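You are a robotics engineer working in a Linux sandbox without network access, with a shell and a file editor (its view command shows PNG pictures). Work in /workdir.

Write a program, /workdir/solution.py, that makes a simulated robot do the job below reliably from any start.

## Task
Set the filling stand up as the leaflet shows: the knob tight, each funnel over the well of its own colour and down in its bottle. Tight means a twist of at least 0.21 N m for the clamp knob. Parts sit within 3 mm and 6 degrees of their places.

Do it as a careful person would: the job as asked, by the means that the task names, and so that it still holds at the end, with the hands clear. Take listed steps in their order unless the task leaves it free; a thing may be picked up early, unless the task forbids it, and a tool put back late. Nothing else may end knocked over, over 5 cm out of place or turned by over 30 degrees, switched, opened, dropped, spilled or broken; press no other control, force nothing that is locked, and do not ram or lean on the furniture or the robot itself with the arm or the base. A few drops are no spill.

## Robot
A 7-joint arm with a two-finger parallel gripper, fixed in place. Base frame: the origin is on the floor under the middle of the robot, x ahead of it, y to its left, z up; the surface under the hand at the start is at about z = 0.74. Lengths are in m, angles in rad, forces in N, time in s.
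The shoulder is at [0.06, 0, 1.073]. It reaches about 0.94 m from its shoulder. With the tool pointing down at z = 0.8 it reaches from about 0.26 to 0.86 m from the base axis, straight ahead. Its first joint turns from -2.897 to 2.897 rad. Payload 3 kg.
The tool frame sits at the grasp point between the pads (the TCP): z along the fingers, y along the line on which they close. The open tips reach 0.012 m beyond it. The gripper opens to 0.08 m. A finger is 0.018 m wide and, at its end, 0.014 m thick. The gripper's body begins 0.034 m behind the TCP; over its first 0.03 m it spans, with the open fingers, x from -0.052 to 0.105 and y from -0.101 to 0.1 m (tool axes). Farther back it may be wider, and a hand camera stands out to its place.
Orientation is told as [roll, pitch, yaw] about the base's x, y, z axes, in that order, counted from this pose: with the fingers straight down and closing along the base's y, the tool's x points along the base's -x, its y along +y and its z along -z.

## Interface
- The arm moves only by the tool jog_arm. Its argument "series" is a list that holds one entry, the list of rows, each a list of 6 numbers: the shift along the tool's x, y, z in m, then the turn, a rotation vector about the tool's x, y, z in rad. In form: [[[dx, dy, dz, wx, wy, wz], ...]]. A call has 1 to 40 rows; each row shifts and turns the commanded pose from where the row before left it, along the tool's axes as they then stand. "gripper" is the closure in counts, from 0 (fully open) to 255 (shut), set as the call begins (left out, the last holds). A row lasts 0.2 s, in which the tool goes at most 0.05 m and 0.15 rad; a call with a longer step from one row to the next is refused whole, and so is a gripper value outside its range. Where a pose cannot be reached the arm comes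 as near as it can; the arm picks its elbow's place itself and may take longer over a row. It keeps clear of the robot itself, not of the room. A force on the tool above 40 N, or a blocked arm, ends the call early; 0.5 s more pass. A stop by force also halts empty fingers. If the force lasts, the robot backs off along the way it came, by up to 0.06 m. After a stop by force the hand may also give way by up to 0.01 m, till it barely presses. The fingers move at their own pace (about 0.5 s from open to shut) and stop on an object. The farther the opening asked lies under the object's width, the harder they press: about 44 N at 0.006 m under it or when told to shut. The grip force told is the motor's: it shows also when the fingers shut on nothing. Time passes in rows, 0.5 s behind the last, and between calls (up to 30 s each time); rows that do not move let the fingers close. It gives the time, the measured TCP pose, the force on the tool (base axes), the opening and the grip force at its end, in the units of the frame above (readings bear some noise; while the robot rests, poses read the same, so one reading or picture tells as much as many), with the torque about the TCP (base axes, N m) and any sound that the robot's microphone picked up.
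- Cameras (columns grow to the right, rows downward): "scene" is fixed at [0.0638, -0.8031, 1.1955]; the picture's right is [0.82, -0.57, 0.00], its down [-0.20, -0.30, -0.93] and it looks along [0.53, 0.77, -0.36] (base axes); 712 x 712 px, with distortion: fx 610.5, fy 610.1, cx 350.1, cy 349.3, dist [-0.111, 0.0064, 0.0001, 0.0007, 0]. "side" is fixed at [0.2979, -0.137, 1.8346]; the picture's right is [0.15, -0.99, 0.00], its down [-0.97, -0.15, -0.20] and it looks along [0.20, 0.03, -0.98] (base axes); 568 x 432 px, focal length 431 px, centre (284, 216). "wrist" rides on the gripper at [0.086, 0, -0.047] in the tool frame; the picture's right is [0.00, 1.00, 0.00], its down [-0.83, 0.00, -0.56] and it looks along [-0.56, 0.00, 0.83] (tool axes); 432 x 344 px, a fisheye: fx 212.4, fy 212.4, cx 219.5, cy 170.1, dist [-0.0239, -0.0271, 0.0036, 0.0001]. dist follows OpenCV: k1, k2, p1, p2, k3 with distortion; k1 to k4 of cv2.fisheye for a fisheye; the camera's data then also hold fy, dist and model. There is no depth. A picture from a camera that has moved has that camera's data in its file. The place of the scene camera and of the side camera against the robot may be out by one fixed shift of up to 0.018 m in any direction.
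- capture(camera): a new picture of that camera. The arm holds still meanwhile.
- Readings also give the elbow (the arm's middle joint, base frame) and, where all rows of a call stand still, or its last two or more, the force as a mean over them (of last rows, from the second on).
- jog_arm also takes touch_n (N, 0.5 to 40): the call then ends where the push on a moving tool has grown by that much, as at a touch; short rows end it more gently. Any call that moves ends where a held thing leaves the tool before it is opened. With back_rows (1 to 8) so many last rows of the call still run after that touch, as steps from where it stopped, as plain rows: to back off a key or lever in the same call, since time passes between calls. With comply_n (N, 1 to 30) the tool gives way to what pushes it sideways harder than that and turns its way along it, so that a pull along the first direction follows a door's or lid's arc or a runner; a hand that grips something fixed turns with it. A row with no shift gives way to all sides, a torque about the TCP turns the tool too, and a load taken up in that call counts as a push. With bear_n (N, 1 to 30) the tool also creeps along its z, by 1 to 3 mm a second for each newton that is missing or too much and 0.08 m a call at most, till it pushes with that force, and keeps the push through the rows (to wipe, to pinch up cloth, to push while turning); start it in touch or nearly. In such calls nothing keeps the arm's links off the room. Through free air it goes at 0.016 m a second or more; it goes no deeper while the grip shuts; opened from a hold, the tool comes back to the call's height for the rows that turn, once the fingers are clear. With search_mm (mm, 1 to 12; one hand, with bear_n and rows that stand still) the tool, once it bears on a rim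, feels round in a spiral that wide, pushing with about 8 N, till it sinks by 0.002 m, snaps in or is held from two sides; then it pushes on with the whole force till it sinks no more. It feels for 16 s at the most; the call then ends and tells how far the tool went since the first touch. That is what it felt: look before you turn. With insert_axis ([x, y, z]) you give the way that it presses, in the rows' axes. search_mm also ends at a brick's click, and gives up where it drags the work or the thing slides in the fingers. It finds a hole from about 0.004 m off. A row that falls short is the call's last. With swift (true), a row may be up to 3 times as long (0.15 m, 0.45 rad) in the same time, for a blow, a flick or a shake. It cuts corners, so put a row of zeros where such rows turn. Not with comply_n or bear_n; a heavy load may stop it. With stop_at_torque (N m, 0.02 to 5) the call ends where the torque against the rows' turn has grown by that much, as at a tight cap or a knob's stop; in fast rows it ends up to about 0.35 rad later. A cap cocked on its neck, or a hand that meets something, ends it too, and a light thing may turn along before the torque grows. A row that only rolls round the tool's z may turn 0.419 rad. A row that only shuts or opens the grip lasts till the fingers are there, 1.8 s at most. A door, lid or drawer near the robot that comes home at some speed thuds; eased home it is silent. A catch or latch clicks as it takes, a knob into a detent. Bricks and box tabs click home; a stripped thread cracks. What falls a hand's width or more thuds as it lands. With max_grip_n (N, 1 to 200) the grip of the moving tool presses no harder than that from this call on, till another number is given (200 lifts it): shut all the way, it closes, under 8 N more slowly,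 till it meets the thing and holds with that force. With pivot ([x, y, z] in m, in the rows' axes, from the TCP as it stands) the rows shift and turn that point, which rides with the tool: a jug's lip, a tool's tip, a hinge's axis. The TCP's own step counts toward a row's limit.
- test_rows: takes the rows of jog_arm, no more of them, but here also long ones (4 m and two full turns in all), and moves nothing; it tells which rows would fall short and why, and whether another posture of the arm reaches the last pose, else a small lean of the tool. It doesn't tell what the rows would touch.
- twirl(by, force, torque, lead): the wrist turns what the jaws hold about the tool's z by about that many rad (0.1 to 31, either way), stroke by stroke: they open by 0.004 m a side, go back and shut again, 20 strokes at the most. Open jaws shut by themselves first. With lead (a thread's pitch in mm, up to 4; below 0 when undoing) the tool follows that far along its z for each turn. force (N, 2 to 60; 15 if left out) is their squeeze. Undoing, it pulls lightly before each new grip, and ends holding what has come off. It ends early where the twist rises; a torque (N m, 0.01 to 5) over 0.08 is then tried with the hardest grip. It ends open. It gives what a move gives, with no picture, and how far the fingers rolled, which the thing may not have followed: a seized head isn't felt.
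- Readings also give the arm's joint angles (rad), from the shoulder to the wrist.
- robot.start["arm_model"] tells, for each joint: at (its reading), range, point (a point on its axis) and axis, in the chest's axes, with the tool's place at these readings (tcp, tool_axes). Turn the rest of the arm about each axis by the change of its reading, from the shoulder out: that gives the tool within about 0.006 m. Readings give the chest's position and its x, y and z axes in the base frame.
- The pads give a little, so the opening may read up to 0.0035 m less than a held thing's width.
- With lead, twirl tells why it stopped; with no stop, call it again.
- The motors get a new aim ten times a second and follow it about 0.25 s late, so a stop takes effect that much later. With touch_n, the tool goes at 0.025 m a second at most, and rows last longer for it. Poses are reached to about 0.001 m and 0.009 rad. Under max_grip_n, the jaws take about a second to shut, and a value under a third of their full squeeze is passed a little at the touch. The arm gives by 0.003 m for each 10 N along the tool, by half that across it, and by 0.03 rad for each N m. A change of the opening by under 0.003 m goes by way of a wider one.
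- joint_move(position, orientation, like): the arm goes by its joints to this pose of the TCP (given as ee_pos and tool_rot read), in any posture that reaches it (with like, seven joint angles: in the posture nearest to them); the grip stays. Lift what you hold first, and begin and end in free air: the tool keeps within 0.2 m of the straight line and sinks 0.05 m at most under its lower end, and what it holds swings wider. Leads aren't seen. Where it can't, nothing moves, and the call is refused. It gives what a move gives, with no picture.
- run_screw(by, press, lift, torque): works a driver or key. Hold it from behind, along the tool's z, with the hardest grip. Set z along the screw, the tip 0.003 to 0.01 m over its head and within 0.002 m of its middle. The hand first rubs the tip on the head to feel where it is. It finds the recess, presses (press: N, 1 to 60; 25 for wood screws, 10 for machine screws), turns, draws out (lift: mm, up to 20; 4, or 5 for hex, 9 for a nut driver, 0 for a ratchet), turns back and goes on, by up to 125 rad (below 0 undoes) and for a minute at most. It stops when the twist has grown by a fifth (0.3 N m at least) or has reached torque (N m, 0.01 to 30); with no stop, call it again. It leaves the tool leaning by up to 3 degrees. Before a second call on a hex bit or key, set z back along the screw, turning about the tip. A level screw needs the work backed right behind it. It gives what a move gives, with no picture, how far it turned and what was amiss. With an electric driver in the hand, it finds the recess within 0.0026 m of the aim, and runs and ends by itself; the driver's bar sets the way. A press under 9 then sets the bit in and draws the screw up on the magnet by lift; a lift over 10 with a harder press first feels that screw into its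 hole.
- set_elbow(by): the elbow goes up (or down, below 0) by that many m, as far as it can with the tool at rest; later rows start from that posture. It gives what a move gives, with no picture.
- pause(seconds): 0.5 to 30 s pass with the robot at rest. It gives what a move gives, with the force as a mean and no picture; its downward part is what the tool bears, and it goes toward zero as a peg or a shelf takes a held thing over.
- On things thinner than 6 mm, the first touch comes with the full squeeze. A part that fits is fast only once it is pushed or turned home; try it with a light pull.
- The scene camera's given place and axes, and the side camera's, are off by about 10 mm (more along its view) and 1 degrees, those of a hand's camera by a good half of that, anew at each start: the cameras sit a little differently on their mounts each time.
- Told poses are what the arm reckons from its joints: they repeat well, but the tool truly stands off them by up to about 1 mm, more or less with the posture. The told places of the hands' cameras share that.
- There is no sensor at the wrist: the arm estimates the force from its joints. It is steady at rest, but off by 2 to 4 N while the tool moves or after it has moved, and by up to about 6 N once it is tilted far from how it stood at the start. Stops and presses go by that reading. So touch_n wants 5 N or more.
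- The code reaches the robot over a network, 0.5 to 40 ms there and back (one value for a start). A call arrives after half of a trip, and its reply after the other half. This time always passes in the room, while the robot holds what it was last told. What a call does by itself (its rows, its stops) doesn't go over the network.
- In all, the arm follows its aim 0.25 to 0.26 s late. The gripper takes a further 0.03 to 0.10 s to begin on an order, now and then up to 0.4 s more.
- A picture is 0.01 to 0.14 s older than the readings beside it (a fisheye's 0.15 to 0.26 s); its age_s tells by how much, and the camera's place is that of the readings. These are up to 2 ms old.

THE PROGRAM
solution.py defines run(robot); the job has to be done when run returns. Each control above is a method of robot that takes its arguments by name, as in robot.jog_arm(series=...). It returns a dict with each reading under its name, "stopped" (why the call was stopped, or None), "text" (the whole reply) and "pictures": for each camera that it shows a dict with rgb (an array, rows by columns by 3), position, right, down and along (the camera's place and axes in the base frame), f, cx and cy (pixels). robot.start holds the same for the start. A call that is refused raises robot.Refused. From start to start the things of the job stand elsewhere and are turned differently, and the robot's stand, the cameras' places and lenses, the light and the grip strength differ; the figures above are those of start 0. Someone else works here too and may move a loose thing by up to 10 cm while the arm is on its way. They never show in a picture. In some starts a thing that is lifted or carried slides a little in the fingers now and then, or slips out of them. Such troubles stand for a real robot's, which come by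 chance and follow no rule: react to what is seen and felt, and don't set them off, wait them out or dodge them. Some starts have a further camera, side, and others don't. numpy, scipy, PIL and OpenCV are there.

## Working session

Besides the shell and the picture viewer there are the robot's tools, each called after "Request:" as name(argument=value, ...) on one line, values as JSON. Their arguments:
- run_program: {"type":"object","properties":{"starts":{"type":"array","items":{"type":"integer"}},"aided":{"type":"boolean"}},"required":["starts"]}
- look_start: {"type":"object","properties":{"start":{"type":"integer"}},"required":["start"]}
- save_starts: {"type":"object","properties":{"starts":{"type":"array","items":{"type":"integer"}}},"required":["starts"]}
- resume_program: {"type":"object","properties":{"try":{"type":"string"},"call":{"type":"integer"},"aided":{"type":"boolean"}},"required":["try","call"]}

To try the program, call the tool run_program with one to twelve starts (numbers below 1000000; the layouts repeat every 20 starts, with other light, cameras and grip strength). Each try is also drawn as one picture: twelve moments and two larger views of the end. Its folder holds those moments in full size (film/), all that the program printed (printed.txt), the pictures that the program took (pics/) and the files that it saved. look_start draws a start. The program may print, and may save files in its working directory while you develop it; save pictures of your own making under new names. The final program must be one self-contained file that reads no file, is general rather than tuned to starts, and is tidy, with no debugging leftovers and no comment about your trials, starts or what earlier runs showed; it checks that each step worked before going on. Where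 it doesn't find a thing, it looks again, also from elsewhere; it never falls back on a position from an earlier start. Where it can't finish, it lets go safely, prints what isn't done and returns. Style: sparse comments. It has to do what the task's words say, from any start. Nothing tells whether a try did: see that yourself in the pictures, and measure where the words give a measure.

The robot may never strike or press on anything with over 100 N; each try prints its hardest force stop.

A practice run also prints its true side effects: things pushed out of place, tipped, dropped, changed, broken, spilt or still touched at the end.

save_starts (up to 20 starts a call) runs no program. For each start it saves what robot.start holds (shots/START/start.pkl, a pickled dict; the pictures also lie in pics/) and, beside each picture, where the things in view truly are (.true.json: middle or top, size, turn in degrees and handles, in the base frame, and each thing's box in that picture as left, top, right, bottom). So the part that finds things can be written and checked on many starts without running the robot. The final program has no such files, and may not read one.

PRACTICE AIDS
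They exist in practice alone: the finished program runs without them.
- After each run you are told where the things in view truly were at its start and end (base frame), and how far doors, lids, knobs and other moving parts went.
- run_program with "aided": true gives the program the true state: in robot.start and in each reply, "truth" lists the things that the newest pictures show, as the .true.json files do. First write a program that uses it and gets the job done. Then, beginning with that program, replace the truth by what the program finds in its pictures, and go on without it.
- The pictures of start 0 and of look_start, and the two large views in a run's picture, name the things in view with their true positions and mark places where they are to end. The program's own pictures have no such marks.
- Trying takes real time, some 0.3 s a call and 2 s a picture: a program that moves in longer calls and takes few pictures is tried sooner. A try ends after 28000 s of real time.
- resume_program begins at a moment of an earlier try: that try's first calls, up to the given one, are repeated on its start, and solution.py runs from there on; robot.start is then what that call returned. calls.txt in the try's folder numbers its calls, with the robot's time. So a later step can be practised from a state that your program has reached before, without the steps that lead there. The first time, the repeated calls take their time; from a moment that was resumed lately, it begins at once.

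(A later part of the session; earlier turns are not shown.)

```bash
cd /workdir && cat src/m_job.py src/y_dev.py
```

```text
# For each part: its foot's height over the stand's once it is set in, and how far above that it can first catch.
SEATS = {"bottle": (PLATE, 0.018), "bridge": (0.187, 0.024), "knob": (0.2047, 0.0065),
         "funnel": (0.1465, 0.051), "cup": (0.2075, 0.019)}
KNOB_HOME, PITCH = 0.197, 1.0
GRIP, WRIST_GIVE, TIGHT = 30, 0.03, 0.4


class Job(Lookout):
    def __init__(self, robot):
        super().__init__(robot)
        self.stance, self.shied, self.done = None, None, []

    def check_hold(self):
        if self.arm.opening < self.stance.width - 0.006:
            raise Mishap(f"the {self.held.name} slipped out")

    def withdraw(self):
        """Leaves the place of the last pick or release the way that the hand came."""
        if self.stance is not None and self.stance.entered:
            risen, self.stance.entered = self.arm.pose[2, 3] - self.stance.tool[2, 3], False
            stops = [shifted(self.stance.tool, s) for s in self.stance.way if s[2] > risen]
            if stops and not self.arm.slide(*stops, step=0.005, touch_n=20):
                raise Mishap("the hand caught on something on its way out")

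    def approach(self, part, stance, views):
        """Brings the open fingers round the part, correcting by sight on the way."""
        arm, others, (lift, away) = self.arm, self.others(part, 0.12), stance.way
        self.travel(stance.q)
        arm.open(stance.opening)
        self.stance, stance.entered = stance, True
        ways = leeway(part, 0.001, 0.01 * (part.pose[2, 2] < 0.9999 or part.name == "bridge"))
        for shifts in ([lift + 0.25 * (away - lift)], [lift, 0 * lift]):
            views = views[-3:] + [self.look()]
            canvases = [v.fresh() for v in views]
            body = refine(part, canvases, ways, others, (1.5, 1.0, 0.8))
            newest = support(body, canvases[-1:], others)
            note("approach", body, newest, shown(body, canvases[-1:], others), gap(body.pose, part.pose))
            if newest < 0.4 * body.score and (self.shied is None or norm(self.shied - part.middle) > 0.005):
                self.shied = part.middle
                raise Mishap(f"the {part.name} seems to have moved")
            part.pose, stance.tool = body.pose, body.pose @ stance.grasp
            if not arm.slide(*(shifted(stance.tool, s) for s in shifts), step=0.005, touch_n=9):
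                raise Mishap(f"the hand met something on its way to the {part.name}")

    def pick(self, part, stance, views):
        arm = self.arm
        self.approach(part, stance, views)
        note("at grasp", (arm.pose[:3, 3] - stance.tool[:3, 3]) * 1000, gap(arm.pose, stance.tool))
        arm.shut(GRIP)
        note("width", arm.opening)
        if abs(arm.opening - stance.width + 0.0015) > 0.004:
            raise Mishap(f"the fingers missed the {part.name}")
        grip = centred(part, inv(arm.pose) @ part.pose)
        if not arm.slide(shifted(stance.tool, stance.way[0]), step=0.004, touch_n=12):
            raise Mishap(f"the {part.name} didn't come up")
        self.held, self.grip, self.felt = part, grip, None
        self.withdraw()
        self.check_hold()

    def hover(self, goal):
        """Carries the part to above the goal, and sees how it then sits in the fingers."""
        stances = self.planner.placing(self.held, goal, inv(self.grip), self.stance.width)
        if not stances and np.less(gap(inv(self.grip), self.stance.grasp), (0.005, 0.1)).all():
            stances = self.planner.placing(self.held, goal, self.stance.grasp, self.stance.width)
        if not stances:
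            raise Mishap(f"the {self.held.name} can't be placed as it is held")
        self.stance = min(stances, key=lambda s: s.cost + 0.03 * norm(s.q - self.arm.q))
        self.travel(self.stance.q)
        self.stance.entered = True
        return self.look_held()

    def look_held(self):
        self.check_hold()
        view = self.look()
        self.fit_held(view)
        return view

    def aim(self, pose):
        """Sets the stance's tool pose so that the part, as it is now held, gets to the pose."""
        now = self.stance.tool @ self.grip
        turn = turn_between(now[:3, 2], pose[:3, 2]) @ now[:3, :3]
        if self.held.name == "bridge":
            turn = max((pose[:3, :3] @ rot_z(a) for a in (0, np.pi)), key=lambda R: np.trace(R.T @ turn))
        self.stance.tool = frame(turn, pose[:3, 3]) @ inv(self.grip)
        return self.stance.tool

    def let_go(self):
        self.stance.tool = self.arm.pose
        self.held.pose, self.held = self.arm.pose @ self.grip, None
        self.arm.open(self.stance.opening)
        self.withdraw()

    def put_down(self, goal):
        self.hover(goal)
        tool = self.aim(self.stance.pose)
        self.arm.slide(shifted(tool, self.stance.way[0]), touch_n=9)
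        self.arm.slide(shifted(tool, -0.02 * UP), step=0.0015, touch_n=6)
        self.check_hold()
        note("put down", self.held.at(self.arm.pose @ self.grip), self.arm.state["stopped"])
        self.let_go()

    def goal(self, part, seat):
        return Goal(self.stand.pose @ seat, SEATS[part.name][1] + 0.045, [self.stand, *self.fitted])

    def insert(self, part, seat):
        arm, entry = self.arm, SEATS[part.name][1]
        goal = self.goal(part, seat)
        if not self.fit_stand([self.hover(goal)], 0.002):
            self.stance.entered = False
            self.locate_stand()
            self.hover(self.goal(part, seat))

        def short():
            return arm.pose[2, 3] - self.stance.tool[2, 3]

        for _ in range(3):
            arm.slide(shifted(self.aim(self.stand.pose @ seat), (entry + 0.008) * UP), step=0.01)
            self.fit_stand([self.look_held()], 0.001)
            tool = self.aim(self.stand.pose @ seat)
            arm.slide(shifted(tool, (entry + 0.005) * UP), step=0.002)
            note("over", part.at(arm.pose @ self.grip), (arm.pose[:3, 3] - tool[:3, 3]) * 1000)
            touched = not arm.slide(shifted(tool, -0.009 * UP), step=0.002, touch_n=7)
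            note("down", short(), arm.state["wrist_force"], arm.state["stopped"])
            slack = 0.008 if part.name == "bottle" else 0.003
            for _ in range(2):
                if touched and short() > slack:
                    self.check_hold()
                    arm.jog([arm.STILL] * 3, bear_n=8, search_mm=4, insert_axis=(-arm.pose[2, :3]).tolist())
                    note("search", short(), arm.state["stopped"])
            self.check_hold()
            if touched and short() < slack:
                self.let_go()
                self.felt, part.pose = part, self.stand.pose @ seat
                return
        raise Mishap(f"the {part.name} doesn't go in")

    def carry(self, part, seats, views):
        """Takes the part to one of the seats or, where that is out of the hand's range, to a better place."""
        goals = [self.goal(part, seat) for seat in seats]
        cost, stance, goal = self.planner.transfer(part, part.pose, goals)
        if cost > 3:
            cost, stance, goal = min((cost - 1, stance, goal), self.planner.staging(part, goals), key=lambda p: p[0])
        if stance is None:
            raise Lost(f"the {part.name} can't be grasped")
        note("plan", cost, goal.rise, np.degrees(np.arccos(-stance.tool[2, 2].clip(-1, 1))), stance.grasp[:3, 3] * 1000)
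        self.pick(part, stance, views)
        self.look_held()
        if goal in goals:
            self.insert(part, seats[goals.index(goal)])
        else:
            self.put_down(goal)

    def recover(self):
        """Gets the hand clear, and empty."""
        part = self.held
        if part is not None and self.arm.opening < self.stance.width - 0.006:
            self.held = None
            part.pose = shifted(resting(part.shape, 0), np.r_[(self.arm.pose @ self.grip)[:2, 3], TABLE_LEVEL])
        if self.held is None and self.stance is not None and self.stance.entered:
            self.arm.open(self.stance.opening)
        self.withdraw()
        if self.held is not None:
            self.put_down(self.planner.rest_for(part, inv(self.grip), self.stance.width))

    def sits(self, part, seat):
        off = inv(self.stand.pose @ seat) @ part.pose
        lowest = KNOB_HOME - seat[2, 3] if part.name == "knob" else 0
        slack = 0.008 if part.shape.clear else 0.003
        note("sits", part.name, off[:3, 3] * 1000, np.degrees(np.arccos(off[2, 2].clip(-1, 1)))) if norm(off[:3, 3]) < 0.04 else None
        return norm(off[:2, 3]) < 0.004 and lowest - slack - 0.001 < off[2, 3] < slack and off[2, 2] > np.cos(0.12 if lowest else 0.07)

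    def install(self, part, seats):
        """Gets the part into one of the seats, sees that it is there, and tells which."""
        for _ in range(12):
            try:
                self.recover()
                views = self.locate(part)
                seat = next((s for s in seats if self.sits(part, s)), None)
                if seat is None:
                    self.carry(part, seats, views)
                    continue
                if part.name == "knob":
                    self.tighten(part)
                if part.shape.clear:
                    part.pose = shifted(part.pose, UP * ((self.stand.pose @ seat)[2, 3] - part.pose[2, 3]))
                self.fitted.append(part)
                return seat
            except Mishap as why:
                print(f"Trying again: {why}")
        raise Lost(f"the {part.name} isn't in place")

    def wind(self):
        """Turns the knob on a little with the hardest grip; the wrist's spring back then tells the twist."""
        arm = self.arm
        arm.shut(200)
        arm.jog([[0, 0, 0, 0, 0, 0.05]] * 3)
        arm.do("pause", seconds=0.5)
        wound, torque = arm.pose, arm.state["torque"][2]
        arm.open(0.045)
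        arm.do("pause", seconds=0.5)
        twist = rotvec(wound[:3, :3].T @ arm.pose[:3, :3])[2] / WRIST_GIVE
        note("wind", twist, torque - arm.state["torque"][2], arm.q[6])
        return twist

    def tighten(self, knob):
        arm = self.arm
        top = (self.stand.pose[:3, 3] + knob.pose[:3, 3]) / 2 * [1, 1, 0] + UP * (knob.pose[2, 3] + 0.015)
        tools = frame(rot_z(np.radians(np.arange(0, 360, 10))) @ TOOL_DOWN, top)
        q, ok = self.planner.postures(shifted(tools, 0.05 * UP))
        k = np.argmin(np.where(ok, np.abs(q[:, 6] + 1.4), np.inf))
        self.travel(q[k])
        arm.open(0.05)
        self.stance = Stance(0, knob.pose, tools[k], [0.02 * UP, 0.06 * UP], q[k], 0.031, 0.05)
        self.stance.entered = True
        if not arm.slide(tools[k], step=0.005, touch_n=9):
            raise Mishap("the hand met something on its way to the knob")
        arm.slide(tools[k])
        for _ in range(4):
            stopped = arm.do("twirl", by=31, force=15, torque=0.3, lead=PITCH)
            note("twirl", stopped, arm.state.get("fingers rolled"), arm.pose[2, 3], arm.q[6])
            if stopped:
                break
        home = self.stand.pose[2, 3] + KNOB_HOME
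        arm.slide(shifted(tools[k], UP * (home + 0.014 - top[2])))
        twist = next((t for t in (self.wind() for _ in range(8)) if t > TIGHT), None)
        self.withdraw()
        knob.pose = shifted(knob.pose, UP * (home - knob.pose[2, 3]))
        self.locate(knob)
        if twist is None or knob.pose[2, 3] > home + 0.0025:
            raise Mishap("the knob isn't tight yet")

    def step(self, name):
        seats = [frame(None, (x, 0, SEATS[name][0])) for x in ((-WELL_X, WELL_X) if WANTED[name] == 2 else (0,))]
        parts = sorted(self.scene.named(name), key=lambda b: round(b.pose[2, 2], 1))
        while len(parts) < len(seats):
            parts.append(Body(name, KINDS[name].shape, frame(None, -UP), 0.0, (name == "funnel") * (-parts[0].tint if parts else 1)))
            self.scene.bodies.append(parts[-1])
        free = list(seats)
        for part in parts:
            taken = self.install(part, [seats[int(part.tint > 0)]] if name == "funnel" else free)
            free = [s for s in free if s is not taken]

    def give_up(self):
        """Puts down what the hand holds, at worst straight below, and takes the hand away."""
        arm = self.arm
        with contextlib.suppress(Mishap):
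            self.recover()
        with contextlib.suppress(Mishap):
            if self.held is not None:
                arm.slide(shifted(arm.pose, UP * (TABLE_LEVEL - arm.pose[2, 3])), step=0.005, touch_n=7)
                arm.open()
            arm.slide(shifted(arm.pose, 0.06 * UP), touch_n=9)

    def run(self):
        self.survey()
        for name in SEATS:
            self.step(name)
            self.done.append(name)


def run(robot):
    job = Job(robot)
    try:
        job.run()
    except (Mishap, Lost) as why:
        print(f"Stopped because {why}. Not done:", ", ".join(name for name in SEATS if name not in job.done))
        job.give_up()


import pickle, time, traceback, resource
LOG=[]; TRUTH={}; CUR=[]; NOTES=open('notes.txt','w')
def _fmt(x):
    if isinstance(x,Body):
        s='%s %.2f'%(x.name,x.score)
        T=[t for t in CUR+list(TRUTH.values()) if x.name.split()[-1] in t['name'].split()[-1]]
        tilt=np.degrees(np.arccos(np.clip(x.pose[2,2],-1,1)))
        mid=x.middle if x.name!='stand' else x.pose[:3,3]+0.1055*UP
        if T:
            t=min(T,key=lambda t:norm(np.array(t['centre'])-mid))
            s+=' err%s t%.1f/%d'%(np.round((mid-t['centre'])*1000,1).tolist(),tilt,t['tilt'])
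            if x.name in('stand','bridge'): s+=' y%.1f'%wrap(np.degrees(np.arctan2(x.pose[1,0],x.pose[0,0]))-t['yaw'],180)
        else: s+=' at%s t%.1f'%(np.round(mid,3).tolist(),tilt)
        return s+';'
    if isinstance(x,(float,np.floating)): return '%.4g'%x
    if isinstance(x,tuple): return '(%.1fmm %.1fdeg)'%(x[0]*1000,np.degrees(x[1]))
    if isinstance(x,np.ndarray): return str(np.round(x,2).tolist())
    return str(x)[:70]
def note(*a): print('%d'%len(LOG),*map(_fmt,a),file=NOTES,flush=True)
class Spy:
    def __init__(s,robot): s.robot=robot; s.start=robot.start; s.Refused=robot.Refused; s.see(robot.start)
    def see(s,r):
        if r.get('truth') and r.get('pictures'):
            CUR[:]=r['truth']
            for t in r['truth']:
                same=[k for k in TRUTH if k[0]==t['name'] and norm(np.array(TRUTH[k]['centre'])-t['centre'])<0.03]
                TRUTH[same[0] if same else (t['name'],len(TRUTH))]=t
    def __getattr__(s,name):
        def call(**kw):
            try: r=getattr(s.robot,name)(**kw)
            except s.Refused as e: LOG.append((name,kw,str(e))); raise
            s.see(r); k={a:b for a,b in r.items() if a!='pictures'}
            k['pictures']={c:dict(p,rgb=cv2.imencode('.png',np.asarray(p['rgb']))[1]) for c,p in (r.get('pictures') or {}).items()}
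            LOG.append((name,kw,k))
            new=[a for a in r if a not in KEYS and not a.startswith(('joints allow','stopped in','taken'))]
            if new: note('KEYS',*[f'{a}={r[a]}' for a in new])
            return r
        return call
KEYS={'t','ee_pos','tool_rot','wrist_force','torque','gripper_width','finger_force','joint angles','elbow','mean force','stopped','text','pictures','truth','chest position','chest axes','fingers rolled','strokes','stops so far'}
JOBS=[]; _init=Job.__init__
def _i(s,r): JOBS.append(s); _init(s,r)
Job.__init__=_i
_run=run; _print=print
def print(*a,**k):
    _print(*a,**k)
    if 'file' not in k: _print(len(LOG),'PRINT',*a,file=NOTES,flush=True)
def run(robot):
    try: _run(Spy(robot))
    except Exception: print(traceback.format_exc()[-900:])
    finally:
        print('cpu %.0f calls %d t %.0f'%(time.process_time(),len(LOG),max([l[2].get('t',0) for l in LOG if isinstance(l[2],dict)]+[0])))
        if type(robot).__name__!='R': pickle.dump(dict(start=robot.start,log=LOG,mount=JOBS[0].arm.mount),open('log.pkl','wb'))
```

```bash
cd /workdir && cat src/e_fit.py src/f_calib.py src/g_scan.py
```

```text
def sample(image, uv, mode=cv2.INTER_LINEAR):
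    flat = np.asarray(uv, np.float32).reshape(-1, 2)
    n = len(flat)
    maps = np.resize(flat, (n // 1024 + 1, 1024, 2)) if n else np.zeros((1, 1, 2), np.float32)
    out = cv2.remap(image, maps, None, mode, borderMode=cv2.BORDER_CONSTANT)
    return out.reshape((-1,) + image.shape[2:])[:n].reshape(uv.shape[:-1] + image.shape[2:])


def blur(image, sigma):
    return cv2.GaussianBlur(image, (0, 0), sigma)


def gradient(image):
    return [cv2.Sobel(image, cv2.CV_32F, 1 - k, k, scale=1 / 8) for k in (0, 1)]


def probe(n):
    """What an edge with the normal n looks like in a picture's field."""
    return np.stack([n[..., 0] ** 2 - n[..., 1] ** 2, 2 * n[..., 0] * n[..., 1]], -1)


class Picture(View):
    """A view made ready for finding edges; `hand` is the gripper as it stood."""

    def __init__(self, pic, mount, hand):
        super().__init__(pic, mount)
        self.hand, self.fields = hand, {}
        self.log = blur(np.log(self.rgb.astype(np.float32) + 25), 0.6)
        y, x = np.mgrid[:self.h, :self.w]
        lit = (x > 2) & (y > 2) & (x < self.w - 3) & (y < self.h - 3)
        if self.fisheye:
            lit &= np.hypot(x - self.c[0], y - self.c[1]) < self.f[0] - 4
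        self.lit = self.free = lit.astype(np.uint8)
        self.grain = float(np.sqrt(np.median(sum(g * g for g in gradient(self.log)).mean(2)[lit])))

    def contrast(self):
        """Edge direction as a doubled-angle vector, near unit length on a plain edge."""
        gx, gy = gradient(self.log)
        flow = blur(np.dstack([(gx * gx - gy * gy).mean(2), (2 * gx * gy).mean(2), (gx * gx + gy * gy).mean(2)]), 0.7)
        return flow[..., :2] / (flow[..., 2:] + (2 * self.grain + 0.006) ** 2)

    def shimmer(self):
        """The same for the faint, thin edges of glass, measured against the texture around them."""
        tones = np.dstack([self.log.mean(2), 2.5 * (self.log[..., 2] - self.log[..., 0])])
        gx, gy = (g - 0.8 * blur(g, 2) for g in gradient(tones))
        energy = (gx * gx + gy * gy).sum(2) + 1e-7
        flow = np.dstack([(gx * gx - gy * gy).sum(2), (2 * gx * gy).sum(2)])
        flow /= (energy + 4 * np.exp(blur(np.log(energy), 6)) + 100 * energy * blur(energy, 1))[..., None]
        return 2.5 * (flow - 0.9 * blur(flow, 3.5))

    def spots(self, bright):
        """For each pixel, how far off the nearest white highlight is, or the nearest dark dot on grey."""
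        if (bright, "spots") not in self.fields:
            if bright:
                white = blur(self.rgb.min(2).astype(np.float32), 0.6)
                marked = white > np.maximum(cv2.morphologyEx(white, cv2.MORPH_OPEN, np.ones((17, 17))) + 55, 160)
            else:
                ring = (np.abs(np.hypot(*np.mgrid[-4:5, -4:5]) - 4) < 0.5).astype(np.uint8)
                grey = self.log.mean(2)
                marked = (cv2.erode(grey, ring) > grey + 0.12) & (blur(np.ptp(self.log, axis=2), 2) < 0.27)
            marked = marked * cv2.erode(self.free, np.ones((3, 3)))
            self.fields[bright, "spots"] = np.minimum(cv2.distanceTransform(1 - marked, cv2.DIST_L2, 3), 500)
        return self.fields[bright, "spots"]

    def field(self, clear, sigma=0):
        if (clear, sigma) not in self.fields:
            self.fields[clear, sigma] = blur(self.field(clear), sigma) if sigma else \
                ((self.shimmer() if clear else self.contrast()) * self.free[..., None]).astype(np.float32)
        return self.fields[clear, sigma]

    def fresh(self, hand=None):
        """A copy on which things that are already explained can be blotted out."""
        twin = copy.copy(self)
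        twin.hand, twin.free, twin.fields = hand or self.hand, self.lit.copy(), {}
        twin.cover(twin.hand)
        return twin

    def cover(self, body):
        uv = np.stack(np.meshgrid(np.arange(1, self.w + 1, 3), np.arange(1, self.h + 1, 3)), -1)
        far = self.eye + self.rays(uv).reshape(-1, 3) * (norm(body.middle - self.eye) + body.shape.reach)
        hidden = body.hides(self.eye, far, 0.002).reshape(uv.shape[:2]).astype(np.uint8)
        self.free[cv2.dilate(np.kron(hidden, np.ones((3, 3), np.uint8)), np.ones((3, 3)))[:self.h, :self.w] > 0] = 0
        self.fields = {}

    def wipe(self, body, others=()):
        P, D = self.outline(body, others)
        ends = np.stack([self.project(P + s * D) for s in (-0.0045, 0.0045)], 1)
        cv2.polylines(self.free, np.round(ends[(ends > -100).all((1, 2))]).astype(np.int32), False, 0, 4)
        self.fields = {}

    def canvas(self, clear):
        """The field with even streaks taken out, and beside it where it can be trusted."""
        if (clear, "canvas") not in self.fields:
            free, flow = self.free.astype(np.float32)[..., None], self.field(clear)
            self.fields[clear, "canvas"] = blur(np.dstack([flow - 0.7 * blur(flow, 5) * free, free]), 0.8)
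        return self.fields[clear, "canvas"]

    def sees(self, P, others=()):
        seen = sample(self.lit, self.project(P), cv2.INTER_NEAREST) > 0
        for body, slack in [(self.hand, 0.002)] + [(b, 0.001) for b in others]:
            k = np.flatnonzero(seen)
            if len(k):
                seen[k] = ~body.hides(self.eye, P[k], slack)
        return seen

    def outline(self, body, others=()):
        P, D = body.shape.edges(apply(inv(body.pose), self.eye[None])[0])
        P, D = apply(body.pose, P), D @ body.pose[:3, :3].T
        keep = self.sees(P, others) & (norm(np.cross(D, unit(P - self.eye))) > 0.3)
        return P[keep], D[keep]

    def across(self, P, D):
        uv = self.project(P)
        t = unit(self.project(P + 0.0003 * D) - uv)
        return uv, t[..., ::-1] * [-1, 1]

    def response(self, P, D, clear=False, sigma=0):
        uv, n = self.across(P, D)
        return (sample(self.field(clear, sigma), uv) * probe(n)).sum(-1)

    def nearest_edge(self, uv, n, spread, clear):
        s = np.arange(-8, 8.01, 0.5)
        along = n[:, None, None, ::-1] * [-1, 1] * np.array([-1.2, 0, 1.2])[:, None]
        line = uv[:, None, None] + s[:, None, None] * n[:, None, None] + along
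        if clear:
            g, noise = np.maximum((sample(self.field(True), line).mean(2) * probe(n)[:, None]).sum(2), 0), 0.5
        else:
            g = (np.gradient(sample(self.log, line, cv2.INTER_CUBIC).mean(2), 0.5, axis=1) ** 2).mean(2)
            g, noise = np.sqrt(g), 2 * self.grain + 0.01
        g = np.sqrt(ndimage.gaussian_filter1d(g * g, 0.6, axis=1))
        a, b, c = g[:, :-2], g[:, 1:-1], g[:, 2:]
        strength = b * b / (b * b + noise ** 2) * ((b > a) & (b >= c))
        at = s[1:-1] + 0.25 * (a - c) / np.minimum(a - 2 * b + c, -1e-9) * (strength > 0)
        k = np.argmax(strength * b ** 0.3 * np.exp(-0.5 * (at / spread) ** 2), 1)
        rows = np.arange(len(uv))
        return at[rows, k], strength[rows, k] * sample(self.free, uv, cv2.INTER_NEAREST)


def nudge(pose, pivot, twist):
    """The pose turned about `pivot` and shifted, by twists (shift, rotation vector) in the base axes."""
    R = rot(twist[..., 3:])
    return frame(R, pivot - R @ pivot + twist[..., :3]) @ pose


def freedom(shift, turn=(0, 0, 0), axes=np.eye(3)):
    """The twists by which a pose is uncertain, one row for each way."""
    rows = [np.r_[s * a, 0, 0, 0] for s, a in zip(shift, axes.T) if s]
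    return np.array(rows + [np.r_[0, 0, 0, t * a] for t, a in zip(turn, axes.T) if t]).reshape(-1, 6)


def support(body, views, others=()):
    """How well the pictures bear the body's outline out, from about 0 to 1."""
    total, count = 0.0, 30.0
    for v in views:
        P, D = v.outline(body, others)
        if len(P):
            pixels = 0.003 * v.f[0] / max(norm(body.middle - v.eye), 0.2)
            total += pixels * v.response(P, D, body.shape.clear).sum()
            count += pixels * (0.3 + 0.7 * sample(v.free, v.project(P), cv2.INTER_NEAREST)).sum()
    return total / count


def shown(body, views, others=()):
    """The share of the body's outline that the pictures can show."""
    whole = sum(len(body.shape.edges(apply(inv(body.pose), v.eye[None])[0])[0]) for v in views)
    return sum(len(v.outline(body, others)[0]) for v in views) / (whole + 1)


def search(body, views, ways, others=(), tries=400, rounds=5, points=260):
    """Random search, narrowing round by round, for the pose whose outline lies on edges."""
    rng = np.random.default_rng(0)
    mean, cov, pivot = np.zeros(len(ways)), np.eye(len(ways)), body.middle
    best = body
    for turn in range(rounds):
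        x = rng.multivariate_normal(mean, cov, tries * (2 if turn == 0 else 1))
        x[0] = mean
        moves = nudge(np.eye(4), pivot, x @ ways)
        back = moves @ body.pose @ inv(best.pose)
        curves = [(v,) + v.outline(best, others) for v in views]
        stride = max(1, sum(len(c[1]) for c in curves) // points)
        score = -0.003 * (x * x).sum(1)
        total = max(1, sum(len(c[1][::stride]) for c in curves))
        spread = np.sqrt(np.diag(cov)) @ np.abs(ways)
        for v, P, D in curves:
            if len(P):
                pixels = (spread[:3].max() + 0.5 * spread[3:].max() * body.shape.reach) * v.f[0] / norm(pivot - v.eye)
                sigma = 2.0 if pixels > 7 else 1.0 if pixels > 2.5 else 0
                turned = D[::stride] @ np.swapaxes(back[:, :3, :3], 1, 2)
                score += v.response(apply(back, P[::stride]), turned, body.shape.clear, sigma).sum(1) / total
        order = np.argsort(-score)[:tries // 16]
        mean = x[order[0]] if turn < 2 else x[order[:8]].mean(0)
        d = x[order] - mean
        cov = 0.7 * d.T @ d / len(d) + 0.08 * cov
        best = body.at(nudge(body.pose, pivot, mean @ ways))
    return best


def pull(body, view, ways, others, spread):
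    """Normal equations for the steps along the ways that bring the outline onto the nearest edges."""
    P, D = view.outline(body, others)
    if len(P) < 5:
        return np.zeros((len(ways), len(ways) + 1))
    uv, n = view.across(P, D)
    off, strength = view.nearest_edge(uv, n, spread, body.shape.clear)
    flow = ways[:, None, :3] + np.cross(ways[:, None, 3:], P - body.middle)
    J = ((view.project(P + 0.01 * flow) - uv) * n).sum(-1) / 0.01
    return J * strength / (1 + (off / (0.7 * spread)) ** 2) ** 2 @ np.c_[J.T, off]


def refine(body, views, ways, others=(), spreads=(2.5, 1.8, 1.2, 1.0, 0.8)):
    x, start, pivot = np.zeros(len(ways)), body.pose, body.middle
    for spread in spreads:
        N = 2 * np.c_[np.eye(len(ways)), -x] + sum(pull(body, v, ways, others, spread) for v in views)
        x = x + 1.2 * np.linalg.solve(N[:, :-1], N[:, -1])
        body = body.at(nudge(start, pivot, x @ ways))
    body.score = support(body, views, others)
    return body


def fit(body, views, ways, others=(), **effort):
    return refine(search(body, views, ways, others, **effort), views, ways, others)


def match_views(views):
    """Rays (camera axes) of the features that two pictures share, with the pictures' numbers."""
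    sift, found, rows = cv2.SIFT_create(1200, contrastThreshold=0.012, enable_precise_upscale=True), [], []
    for v in views:
        grey = cv2.resize(cv2.cvtColor(v.rgb, cv2.COLOR_RGB2GRAY), None, fx=1.5, fy=1.5, interpolation=cv2.INTER_CUBIC)
        keys, marks = sift.detectAndCompute(grey, cv2.resize(v.lit, grey.shape[::-1]))
        uv = (np.array([k.pt for k in keys]).reshape(-1, 2) + 0.5) / 1.5 - 0.5
        found.append((uv, np.sqrt(marks / marks.sum(1, keepdims=True)) if len(keys) > 10 else None))
    for i, j in zip(*np.triu_indices(len(views), 1)):
        (a, da), (b, db) = found[i], found[j]
        if da is None or db is None or not 0.04 < norm(views[i].eye - views[j].eye) < 0.6:
            continue
        d = np.sqrt(np.maximum(2 - 2 * da @ db.T, 0))
        k, two = d.argmin(1), np.partition(d, 1, axis=1)[:, :2]
        good = (two[:, 0] < 0.78 * two[:, 1]) & (d.argmin(0)[k] == np.arange(len(k))) & (norm(a - b[k]) > 4)
        rays = [views[n].rays(uv[good]) @ views[n].pose[:3, :3] for n, uv in ((i, a), (j, b[k]))]
        rows.append(np.column_stack([np.full((good.sum(), 2), (i, j))] + rays))
    rows = np.concatenate(rows + [np.zeros((0, 8))])
    return rows[:, :2].astype(int).T, np.stack([rows[:, 2:5], rows[:, 5:]])


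def calibrate(views):
    """The wrist camera's true place on its mount, from the way the pictures overlap, and the points in them."""
    pairs, rays = match_views(views)
    told = np.array([v.told for v in views])

    def cross(x):
        poses = (told @ frame(rot(x[3:]), x[:3]))[pairs]
        (a, b), (p, q) = (poses[..., :3, :3] @ rays[..., None])[..., 0], poses[..., :3, 3]
        na, nb, n = np.cross(q - p, a), np.cross(q - p, b), np.cross(a, b)
        miss = views[0].f[0] * (na * b).sum(1) / np.hypot(norm(na), norm(nb))
        depth = (nb * n).sum(1) / np.maximum((n * n).sum(1), 1e-9)
        return miss, p + depth[:, None] * a, (depth > 0.08) & (depth < 1.0) & (norm(n) > 0.1)

    x, prior = np.zeros(6), np.diag(1 / np.array([0.01, 0.01, 0.015, 0.015, 0.015, 0.015]) ** 2)
    for spread in (6, 5, 4, 3, 2, 1.5, 1, 1, 0.7, 0.5, 0.5, 0.5, 0.5):
        miss, points, near = cross(x)
        J = np.stack([(cross(x + d)[0] - miss) / 1e-6 for d in 1e-6 * np.eye(6)], 1)
        w = near / (1 + (miss / spread) ** 2) ** 2 / spread ** 2
        H = J.T @ (w[:, None] * J) + prior
        x -= np.linalg.solve(H, J.T @ (w * miss) + prior @ x)
    return frame(rot(x[3:]), x[:3]), points[near & (np.abs(miss) < 0.8)]


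def trim(mount, sightings):
    """Trims the mount, and the places of bodies whose heights are known, till their views agree."""
    slip, sway = freedom((0.003, 0.003, 0), (0, 0, 0.02)), ((0.002,) * 3, (0.003,) * 3)
    for spread in (3, 2.5, 2, 1.5, 1.2, 1, 1, 0.8):
        N = np.eye(6 + 3 * len(sightings), 7 + 3 * len(sightings))
        for i, (body, views) in enumerate(sightings):
            k = np.r_[:6, 6 + 3 * i:9 + 3 * i]
            for v in facing(views, body.middle, 10):
                own = freedom(*sway, v.pose[:3, :3])
                own[:, :3] += np.cross(own[:, 3:], body.middle - v.eye)
                N[np.ix_(k, np.r_[k, -1])] += pull(body, v, np.vstack([-own, slip]), (), spread)
        x = 1.3 * np.linalg.solve(N[:, :-1], N[:, -1])
        mount = mount @ nudge(np.eye(4), np.zeros(3), x[:6] @ freedom(*sway))
        for (body, views), step in zip(sightings, x[6:].reshape(-1, 3)):
            body.pose = nudge(body.pose, body.middle, step @ slip)
            for v in views:
                v.remount(mount)
    return mount


def quadratic(xy):
    x, y = xy.T
    return np.array([np.ones_like(x), x, y, x * x, x * y, y * y])


class Tile:
    """A square of level shifts, over which the picture of a point is taken to move quadratically."""

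    def __init__(self, half, cells):
        ticks = (np.arange(cells) + 0.5) * 2 / cells - 1
        knots, grid = (np.stack(np.meshgrid(t, t), -1).reshape(-1, 2) for t in (np.array([-0.85, 0, 0.85]), ticks))
        self.blend = (np.linalg.pinv(quadratic(knots)) @ quadratic(grid)).astype(np.float32)
        self.half, self.knots, self.shifts = half, *(np.c_[a * half, np.zeros(len(a))] for a in (knots, grid))

    def scan(self, body, views, points=64):
        total, count, eyes = 0.0, 0.0, inv(body.pose)
        for v in views:
            P, D = body.shape.edges(apply(eyes, v.eye[None])[0])
            k = np.linspace(0, len(P) - 1, points).astype(int)
            P, D = apply(body.pose, P[k]), D[k] @ body.pose[:3, :3].T
            uv, n = v.across(P[:, None] + self.knots, D[:, None])
            good = (uv > -1e3).all((1, 2)) & (norm(np.cross(D, unit(P - v.eye))) > 0.3)
            if good.sum() > 4:
                terms = np.concatenate([uv, probe(n)], -1)[good].astype(np.float32)
                x, y, c, s = np.moveaxis(terms, -1, 0) @ self.blend
                f = cv2.remap(v.canvas(body.shape.clear), x, y, cv2.INTER_LINEAR)
                weight = 1 / norm(body.middle - v.eye) ** 2 / points
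                total = total + weight * (f[..., 0] * c + f[..., 1] * s).sum(0)
                count = count + weight * f[..., 2].sum(0)
        nearest = max([1 / norm(body.middle - v.eye) ** 2 for v in views] + [1])
        return total / (count + 0.5 * nearest) * np.ones(len(self.shifts))


def facing(views, point, most):
    """The nearest views that show the point."""
    seen = [v for v in views if norm(point - v.eye) < 0.7 and norm(v.project(point) - v.c) < 0.95 * v.f[0]]
    return sorted(seen, key=lambda v: norm(point - v.eye) + 0.001 * norm(v.project(point) - v.c))[:most]


def candidates(bodies, views, centres, tile, most, eyes=5):
    """The best few places, apart from each other, for any of the bodies (given at the origin)."""
    rows = []
    for centre in centres:
        near = facing(views, centre + bodies[0].middle * UP, eyes)
        if near:
            scores = np.array([tile.scan(b.at(shifted(b.pose, centre)), near) for b in bodies])
            best, which = scores.max(0), scores.argmax(0)
            rows += [(best[k], which[k], centre + tile.shifts[k]) for k in np.argsort(-best)[:40] if best[k] > 0.03]
    found = []
    for score, k, place in sorted(rows, key=lambda r: -r[0]):
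        if len(found) < most and all(norm(place[:2] - f.middle[:2]) > 0.03 for f in found):
            found.append(Body(bodies[k].name, bodies[k].shape, shifted(bodies[k].pose, place), score))
    return found
```

```bash
cd /workdir && cat src/h_find.py src/i_scene.py
```

```text
def resting(shape, tilt, yaw=0.0):
    """A turned part's pose on level ground at the origin, with its axis tilted by so much."""
    R = rot_z(yaw) @ rot([0, tilt, 0])
    return frame(R, -(R @ shape.middle) * [1, 1, 0] - UP * (shape.skin(0.002) @ R[2]).min())


class Kind:
    """How a thing is looked for: by a round key of a larger thing, or in each of the ways it can rest."""

    def __init__(self, name, shape, least, key=None, tilts=(0,), lift=0.0):
        self.name, self.shape, self.least, self.key, self.tilts, self.lift = name, shape, least, key, tilts, lift
        self.sure = 0.2 if shape.clear else 0.4


SIDE = np.pi / 2
KINDS = {k.name: k for k in (
    Kind("stand", STAND, 0.42, key=(tube(26.2, 30.2, 12, 30, 0), WELL_X, 0)),
    Kind("tube board", TUBE_BOARD, 0.36, key=(tube(20.2, 24.3, 8, 64, 0), 0.055, 0.0795)),
    Kind("ring board", RING_BOARD, 0.36, key=(tube(27.6, 31, 8, 22, 0), 0.0543, 0.049)),
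    Kind("bridge", BRIDGE, 0.42, key=(Lathe([(20, 0, 1), (20, 10, 1)]), WELL_X, 0), lift=0.02),
    Kind("funnel", FUNNEL, 0.42, tilts=(0, 1.27, np.pi)),
    Kind("cup", CUP, 0.42, tilts=(0, np.pi, 1.35)),
    Kind("knob", KNOB, 0.4, tilts=(0, np.pi, SIDE, 0.6)),
    Kind("bottle", BOTTLE, 0.28, tilts=(0, SIDE)))}
FINE, COARSE = Tile(0.048, 32), Tile(0.048, 22)


def find_leaflet(cloud):
    """The leaning sheet, as the plane that holds most of the raised points."""
    P = cloud[np.abs(cloud[:, 2] - TABLE_LEVEL - 0.16) < 0.12] - UP * TABLE_LEVEL
    best = (40, None)
    for yaw in np.radians(np.arange(0, 360, 0.5)) if len(P) else ():
        Q = P @ rot_z(yaw)
        foot = Q[:, 1] - Q[:, 2] * np.tan(LEAN)
        y = (np.argmax(np.histogram(foot, 400, (0, 2))[0]) + 0.5) * 0.005
        on = np.abs(foot - y) < 0.005
        if on.sum() > best[0]:
            place = np.percentile(Q[on, 0], [1, 99]).mean(), foot[on].mean(), TABLE_LEVEL
            best = (on.sum(), frame(rot_z(yaw)) @ frame(None, place))
    return None if best[1] is None else Body("leaflet", LEAFLET, best[1])


def find_table(views, leaflet):
    """The table top as a slab; its four edges are sought around the leaflet, which stands at the back."""
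    spans = ((1, np.arange(-0.95, -0.4, 0.003), (-0.4, 0.4)), (1, np.arange(0.1, 0.4, 0.003), (-0.5, 0.5)),
             (0, np.arange(-1.2, -0.3, 0.003), (-0.45, 0.1)), (0, np.arange(0.3, 1.2, 0.003), (-0.45, 0.1)))

    def edge(pose, k, offsets, span):
        P = np.zeros((len(offsets), 40, 3))
        P[..., k], P[..., 1 - k] = offsets[:, None], np.linspace(*span, 40)
        P, total, count = apply(pose, P), 0.0, 20.0
        for v in views:
            uv, n = v.across(P, pose[:3, 1 - k])
            f = sample(v.canvas(False), uv) * (norm(P - v.eye) < 0.8)[..., None]
            total, count = total + (f[..., :2] * probe(n)).sum((1, 2)), count + f[..., 2].sum(1)
        score = total / count
        return score.max(), offsets[np.argmax(score)] if score.max() > 0.12 else offsets[np.argmin(np.abs(offsets))]

    poses = frame(leaflet.pose[:3, :3] @ rot_z(np.radians(np.arange(-9, 9.1, 0.75))), (*leaflet.pose[:2, 3], TABLE_LEVEL))
    pose = max(poses, key=lambda T: edge(T, *spans[0])[0])
    front, back, left, right = (edge(pose, *s)[1] for s in spans)
    return Body("table", Shape(Block((right - left, back - front, 0.04), (0, 0, -0.02), step=0.008)),
                pose @ frame(None, ((left + right) / 2, (front + back) / 2, 0)))


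def spread_over(table, step, inset):
    x, y = (np.linspace(-h, h, int(np.ceil(2 * h / step)) + 1) for h in table.shape.hi[:2] - inset)
    return apply(table.pose, np.stack(np.meshgrid(x, y, [0.0]), -1).reshape(-1, 3))


def swing(kind, spot, views, level):
    """The larger thing, turned about the place where its key was seen till its outline fits best."""
    _, x, y = kind.key
    P, D = kind.shape.edges(100 * UP)
    flat = np.flatnonzero(np.abs(D[:, 2]) < 0.5)
    P, D = (a[flat[::len(flat) // 200 + 1]] for a in (P, D))
    turns = frame(rot_z(np.radians(np.arange(0, 360, 2))), (*spot[:2], level))
    poses = np.concatenate([turns @ frame(None, (s * x, -y, 0)) for s in (-1, 1)])
    score = sum(v.response(apply(poses, P), D @ np.swapaxes(poses[:, :3, :3], 1, 2), sigma=1.0).mean(1) for v in views)
    return Body(kind.name, kind.shape, poses[np.argmax(score)], score.max() / len(views))


def tint(views, P, others=()):
    """Above 0 where the points look green, below 0 where they look orange."""
    colours = np.concatenate([sample(v.rgb, v.project(P[v.sees(P, others)])) for v in views]).astype(float)
    return np.mean((colours[:, 1] - colours[:, 0]) / (colours[:, :2].sum(1) + 20)) if len(colours) else 0.0


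def wells_tint(stand, views):
    return [tint(views, apply(stand.pose, circle(0.0282, 0.029, 0.006, x)[0])) for x in (-WELL_X, WELL_X)]


def funnel_tint(funnel, views, others=()):
    return tint(views, apply(funnel.pose, np.concatenate([circle(0.028, z, 0.01)[0] for z in (0.058, 0.068, 0.078)])), others)


def leeway(body, shift, turn):
    """The ways in which a thing at rest may be off its supposed pose."""
    if KINDS[body.name].key:
        return freedom((shift, shift, 0.001), (0, 0, turn))
    return np.vstack([freedom((shift, shift, 0.004)), freedom((0, 0, 0), (turn, turn, 0), body.pose[:3, :3])])


def lengthwise(body, views, others):
    """The likeliest places of a lying bottle along its own axis, for either way round."""
    shifts = np.outer(np.arange(-0.12, 0.12, 0.0015), body.pose[:3, 2])
    for turned in (body, body.at(body.pose @ frame(rot([np.pi, 0, 0]), 2 * body.shape.middle))):
        outlines = [(v, *v.outline(turned, others)) for v in views]
        score = sum(v.response(P + shifts[:, None], D, True, 1.0).sum(1) / norm(body.middle - v.eye) for v, P, D in outlines)
        yield body.at(shifted(turned.pose, shifts[np.argmax(score)]))


class Finder:
    def __init__(self, views, known=(), table=None):
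        self.canvases, self.known = [v.fresh() for v in views], []
        for v in self.canvases if table else ():
            v.wipe(table)
        for body in known:
            self.explain(body)

    def explain(self, body):
        self.known.append(body)
        solid = Body("", Shape(*body.shape.parts[1:]), body.pose) if "board" in body.name else body
        for v in self.canvases:
            v.wipe(body)
            v.cover(solid)

    def views(self, point, most=5):
        return facing(self.canvases, point, most)

    def clashes(self, body):
        skin = apply(body.pose, body.shape.skin(0.012))
        return skin[:, 2].min() < TABLE_LEVEL - 0.006 or any(b.sdf(skin).min() < -0.006 or body.sdf(b.middle[None])[0] < 0
                                                             for b in self.known if body.shape.clear or not b.shape.clear)

    def vivid(self, centres):
        """The places near which something strongly green or orange is still unexplained."""
        votes = np.zeros(len(centres))
        for v in self.canvases:
            red = v.log[..., 0] - v.log[..., 1]
            y, x = np.nonzero(cv2.erode(((red < -0.12) | (red > 0.38)) * v.free, np.ones((2, 2))))
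            P = v.on_level(np.c_[x, y][::len(x) // 2000 + 1], TABLE_LEVEL + 0.04)
            votes += (np.abs(P[:, None, :2] - centres[:, :2]).max(2) < 0.08).sum(0) > 5
        return centres[votes >= min(2, len(self.canvases))]

    def spotted(self, P, bright):
        """For each row of points, the share of the views that show a spot near one of them."""
        total, count = 0.0, 8.0
        for v in self.canvases:
            far, uv = norm(P - v.eye), v.project(P)
            weight = (sample(blur(v.free.astype(np.float32), 3), uv) * (far < 0.6) / far ** 2).mean(1)
            miss = np.where(sample(v.lit, uv) > 0, sample(v.spots(bright), uv) * far / v.f[0], 1).min(1)
            total, count = total + weight * np.exp(-(miss / (0.025 if bright else 0.005)) ** 4), count + weight
        return total / count

    def peaks(self, centres, height, bright):
        """The few places near the centres over which the views agree on a spot."""
        P = (centres[:, None] + Tile(0.048, 12 if bright else 20).shifts).reshape(-1, 3)
        score, found = self.spotted(P[:, None] + UP * height, bright), []
        for k in np.argsort(-score)[:600]:
            if score[k] > 0.12 and len(found) < 4 and all(norm(P[k] - p) > 0.06 for p in found):
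                found.append(P[k])
        return np.reshape(found, (-1, 3))

    def guesses(self, kind, tilt, centres):
        if kind.name == "knob" and not tilt:
            return [Body("knob", KNOB, frame(None, p + 0.004 * UP)) for p in self.peaks(centres, 0.022, False)]
        if kind.name == "bottle":
            centres = self.peaks(centres, 0.045 if tilt else 0.118, True)
            centres = (centres[:, None] + Tile(0.09, 2 if tilt else 1).shifts).reshape(-1, 3)
        if kind.key:
            key = Body("", Shape(kind.key[0]), frame(None, UP * kind.lift))
            spots = [(s.middle, self.views(s.middle, 4)) for s in candidates([key], self.canvases, centres, FINE, 8)]
            swung = [swing(kind, p, views, TABLE_LEVEL + kind.lift) for p, views in spots if views]
            return sorted(swung, key=lambda b: -b.score)[:3]
        yaws = np.radians(np.arange(0, 180, 5) if kind.name == "bottle" else np.arange(0, 360, 15)) if 0 < tilt < np.pi else [0]
        pose = shifted(resting(kind.shape, tilt), UP * 0.003)
        bodies = [Body(kind.name, kind.shape, frame(rot_z(a)) @ pose) for a in yaws]
        return candidates(bodies, self.canvases, centres, FINE if len(yaws) == 1 else COARSE, 5, 5 if len(yaws) == 1 else 4)

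    def settle(self, guess, views):
        """The best fit near the guess."""
        upright = abs(guess.pose[2, 2]) > 0.9
        turn = 0.02 if KINDS[guess.name].key else 0.15 if guess.name in ("cup", "knob") or not upright else 0.01
        body = fit(guess, views, leeway(guess, 0.003, turn), self.known, tries=200, rounds=4)
        if body.name == "bottle" and not upright and body.score > 0.1:
            others = [fit(b, views, leeway(b, 0.002, 0.03), self.known, tries=120, rounds=3)
                      for b in lengthwise(body, views, self.known)]
            body = max(others + [body], key=lambda b: b.score)
        if body.name == "stand":
            orange, green = wells_tint(body, views)
            body = body.at(body.pose @ frame(rot_z(np.pi * (orange > green))), body.score * (abs(orange - green) > 0.1))
        if body.name == "funnel":
            body.tint = funnel_tint(body, views, self.known)
            body.score *= not -0.15 < body.tint < 0.04
        body.score *= min(1, 2 * shown(body, views, self.known) / (shown(body, views) + 0.01)) * (not self.clashes(body))
        return body

    def judge(self, guess):
        """Fits the guess; a bottle's highlight and a knob's hole count towards its score."""
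        views = self.views(guess.middle)
        body = self.settle(guess, views) if views else guess.at(guess.pose, 0.0)
        upright = abs(body.pose[2, 2]) > 0.9
        if body.score > 0.05 and body.name == "bottle":
            line = apply(body.pose, np.outer([0.118] if upright else np.arange(0.01, 0.13, 0.015), UP))
            body.score += 0.3 * self.spotted(line[None] + UP * 0.02 * (not upright), True)[0]
        if body.score > 0.05 and body.name == "knob" and upright:
            body.score += 0.3 * self.spotted(body.middle[None, None] + 0.009 * UP, False)[0]
        return body

    def pin(self, part, others):
        """The part's exact pose in close views, at its supposed place or next to it."""
        views, place = self.canvases, part.middle * [1, 1, 0]
        self.known += others
        for v in views:
            for body in others:
                v.wipe(body, [part])
        guesses = [part] + [b for b in candidates([part.at(shifted(part.pose, -place))], views, [place], FINE, 1)
                            if norm(b.middle - part.middle) > 0.004]
        if part.name == "knob":
            guesses.append(part.at(part.pose @ frame(rot([np.pi, 0, 0]), 0.024 * UP)))
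        best = max((self.settle(g, views) for g in guesses), key=lambda b: b.score)
        if norm(best.middle - part.middle) > 0.004:
            best = max(best, self.settle(best, views), key=lambda b: b.score)
        if part.name != "bridge" and best.pose[2, 2] > 0.98 and best.score > 0.1:
            plumb = best.at(nudge(best.pose, best.middle, np.r_[0, 0, 0, rotvec(turn_between(best.pose[:3, 2], UP))]))
            plumb = refine(plumb, views, leeway(plumb, 0.002, 0), self.known, (1.2, 1.0, 0.8))
            if best.pose[2, 2] > 0.9985 or plumb.score > support(best, views, self.known) - 0.015:
                best = plumb.at(plumb.pose, best.score)
        return best

    def find(self, name, centres, count=1):
        kind, pool, found = KINDS[name], [], []
        centres = np.c_[centres[:, :2], np.full(len(centres), TABLE_LEVEL)]
        if name == "funnel":
            centres = self.vivid(centres)
        for tilt in kind.tilts:
            pool += [self.judge(g) for g in self.guesses(kind, tilt, centres)]
            pool.sort(key=lambda b: -b.score)
            note("pool", *pool[:4]) if len(centres) < 60 else None
            sure = kind.least if tilt == kind.tilts[-1] else kind.least + 0.1
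            for body in pool:
                if body.score > sure and len(found) < count and not self.clashes(body) and \
                        all(norm(body.middle - f.middle) > 0.04 for f in found):
                    found.append(body)
                    self.explain(body)
            if len(found) == count:
                break
        return found


def balls(lo, hi, radius):
    """Balls (x, y, z, radius) that fill a box."""
    ticks = [np.linspace(a + radius, b - radius, int(np.ceil((b - a - 2 * radius) / radius / 1.3)) + 1)
             for a, b in zip(lo, hi)]
    P = np.stack(np.meshgrid(*ticks), -1).reshape(-1, 3)
    return np.c_[P, np.full(len(P), radius)]


PALM = np.vstack([balls((-22, -103, -70), (22, 103, -34), 12), balls((-32, -103, -110), (32, 103, -62), 20),
                  balls((-52, -16, -83), (-30, 16, -44), 10),
                  balls((-44, -95, -146), (44, -45, -106), 20),
                  [(95, 0, -61, 22), (72, 0, -78, 14), (48, 0, -89, 14), (0, 0, -130, 46), (0, 0, -170, 46),
                   (0, 55, -120, 16), (0, 90, -118, 20)]]) / 1000
FINGER = np.vstack([balls((-9, 0, -9), (9, 14, 12), 4), balls((-10, 1, -20), (10, 20, -4), 7),
                    balls((-11, 1, -36), (11, 26, -16), 7),
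                    [(x, y, 11, 1) for x in (-8, 8) for y in (1, 13)]]) / 1000
PROP = Shape(Block((0.36, 0.13, 0.12), (0, 0.135, 0.06), step=0.1), Block((0.42, 0.2, 0.002), (0, 0.1, 0.001), step=0.1))
HAND = np.vstack([PALM, FINGER, FINGER * [1, -1, 1, 1]])
SPREAD = np.outer(np.repeat([0, 0.5, -0.5], [len(PALM), len(FINGER), len(FINGER)]), [0, 1, 0, 0])


def hand_balls(opening):
    return HAND + np.multiply.outer(opening, SPREAD)


def part_balls(shape, pose):
    P = apply(pose, shape.skin(0.011))
    return np.c_[P, np.zeros(len(P))]


class Scene:
    """Everything that the arm has to keep off."""

    def __init__(self, table, column):
        self.table, self.level, self.column, self.bodies = table, table.pose[2, 3], column, []

    def named(self, name):
        return [b for b in self.bodies if b.name == name]

    def near(self, body, distance):
        return [b for b in self.bodies if b is not body and b.name != "prop" and
                b.sdf(body.middle[None])[0] < distance + body.shape.reach]

    def clearance(self, P, radius, skip=(), most=0.08):
        """The least gap between each row of balls and the room."""
        wall = self.table.shape.hi[1] - 0.02 - (P - self.table.pose[:3, 3]) @ self.table.pose[:3, 1]
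        column = np.hypot(np.hypot(P[..., 0] - self.column[0], P[..., 1] - self.column[1]),
                          np.maximum(P[..., 2] - self.column[2], 0)) - 0.11
        d = np.minimum(np.minimum(P[..., 2] - self.level, wall), column)
        for body in self.bodies:
            if body not in skip:
                Q = apply(inv(body.pose), P)
                near = np.maximum(body.shape.lo - Q, Q - body.shape.hi).max(-1) < np.minimum(radius + most, d)
                if near.any():
                    d[near] = np.minimum(d[near], body.shape.sdf(Q[near]))
        return np.minimum((d - radius).min(-1), most)

    def gap(self, tools, load, skip=(), most=0.08):
        return self.clearance(apply(tools, load[:, :3]), load[:, 3], skip, most)
```

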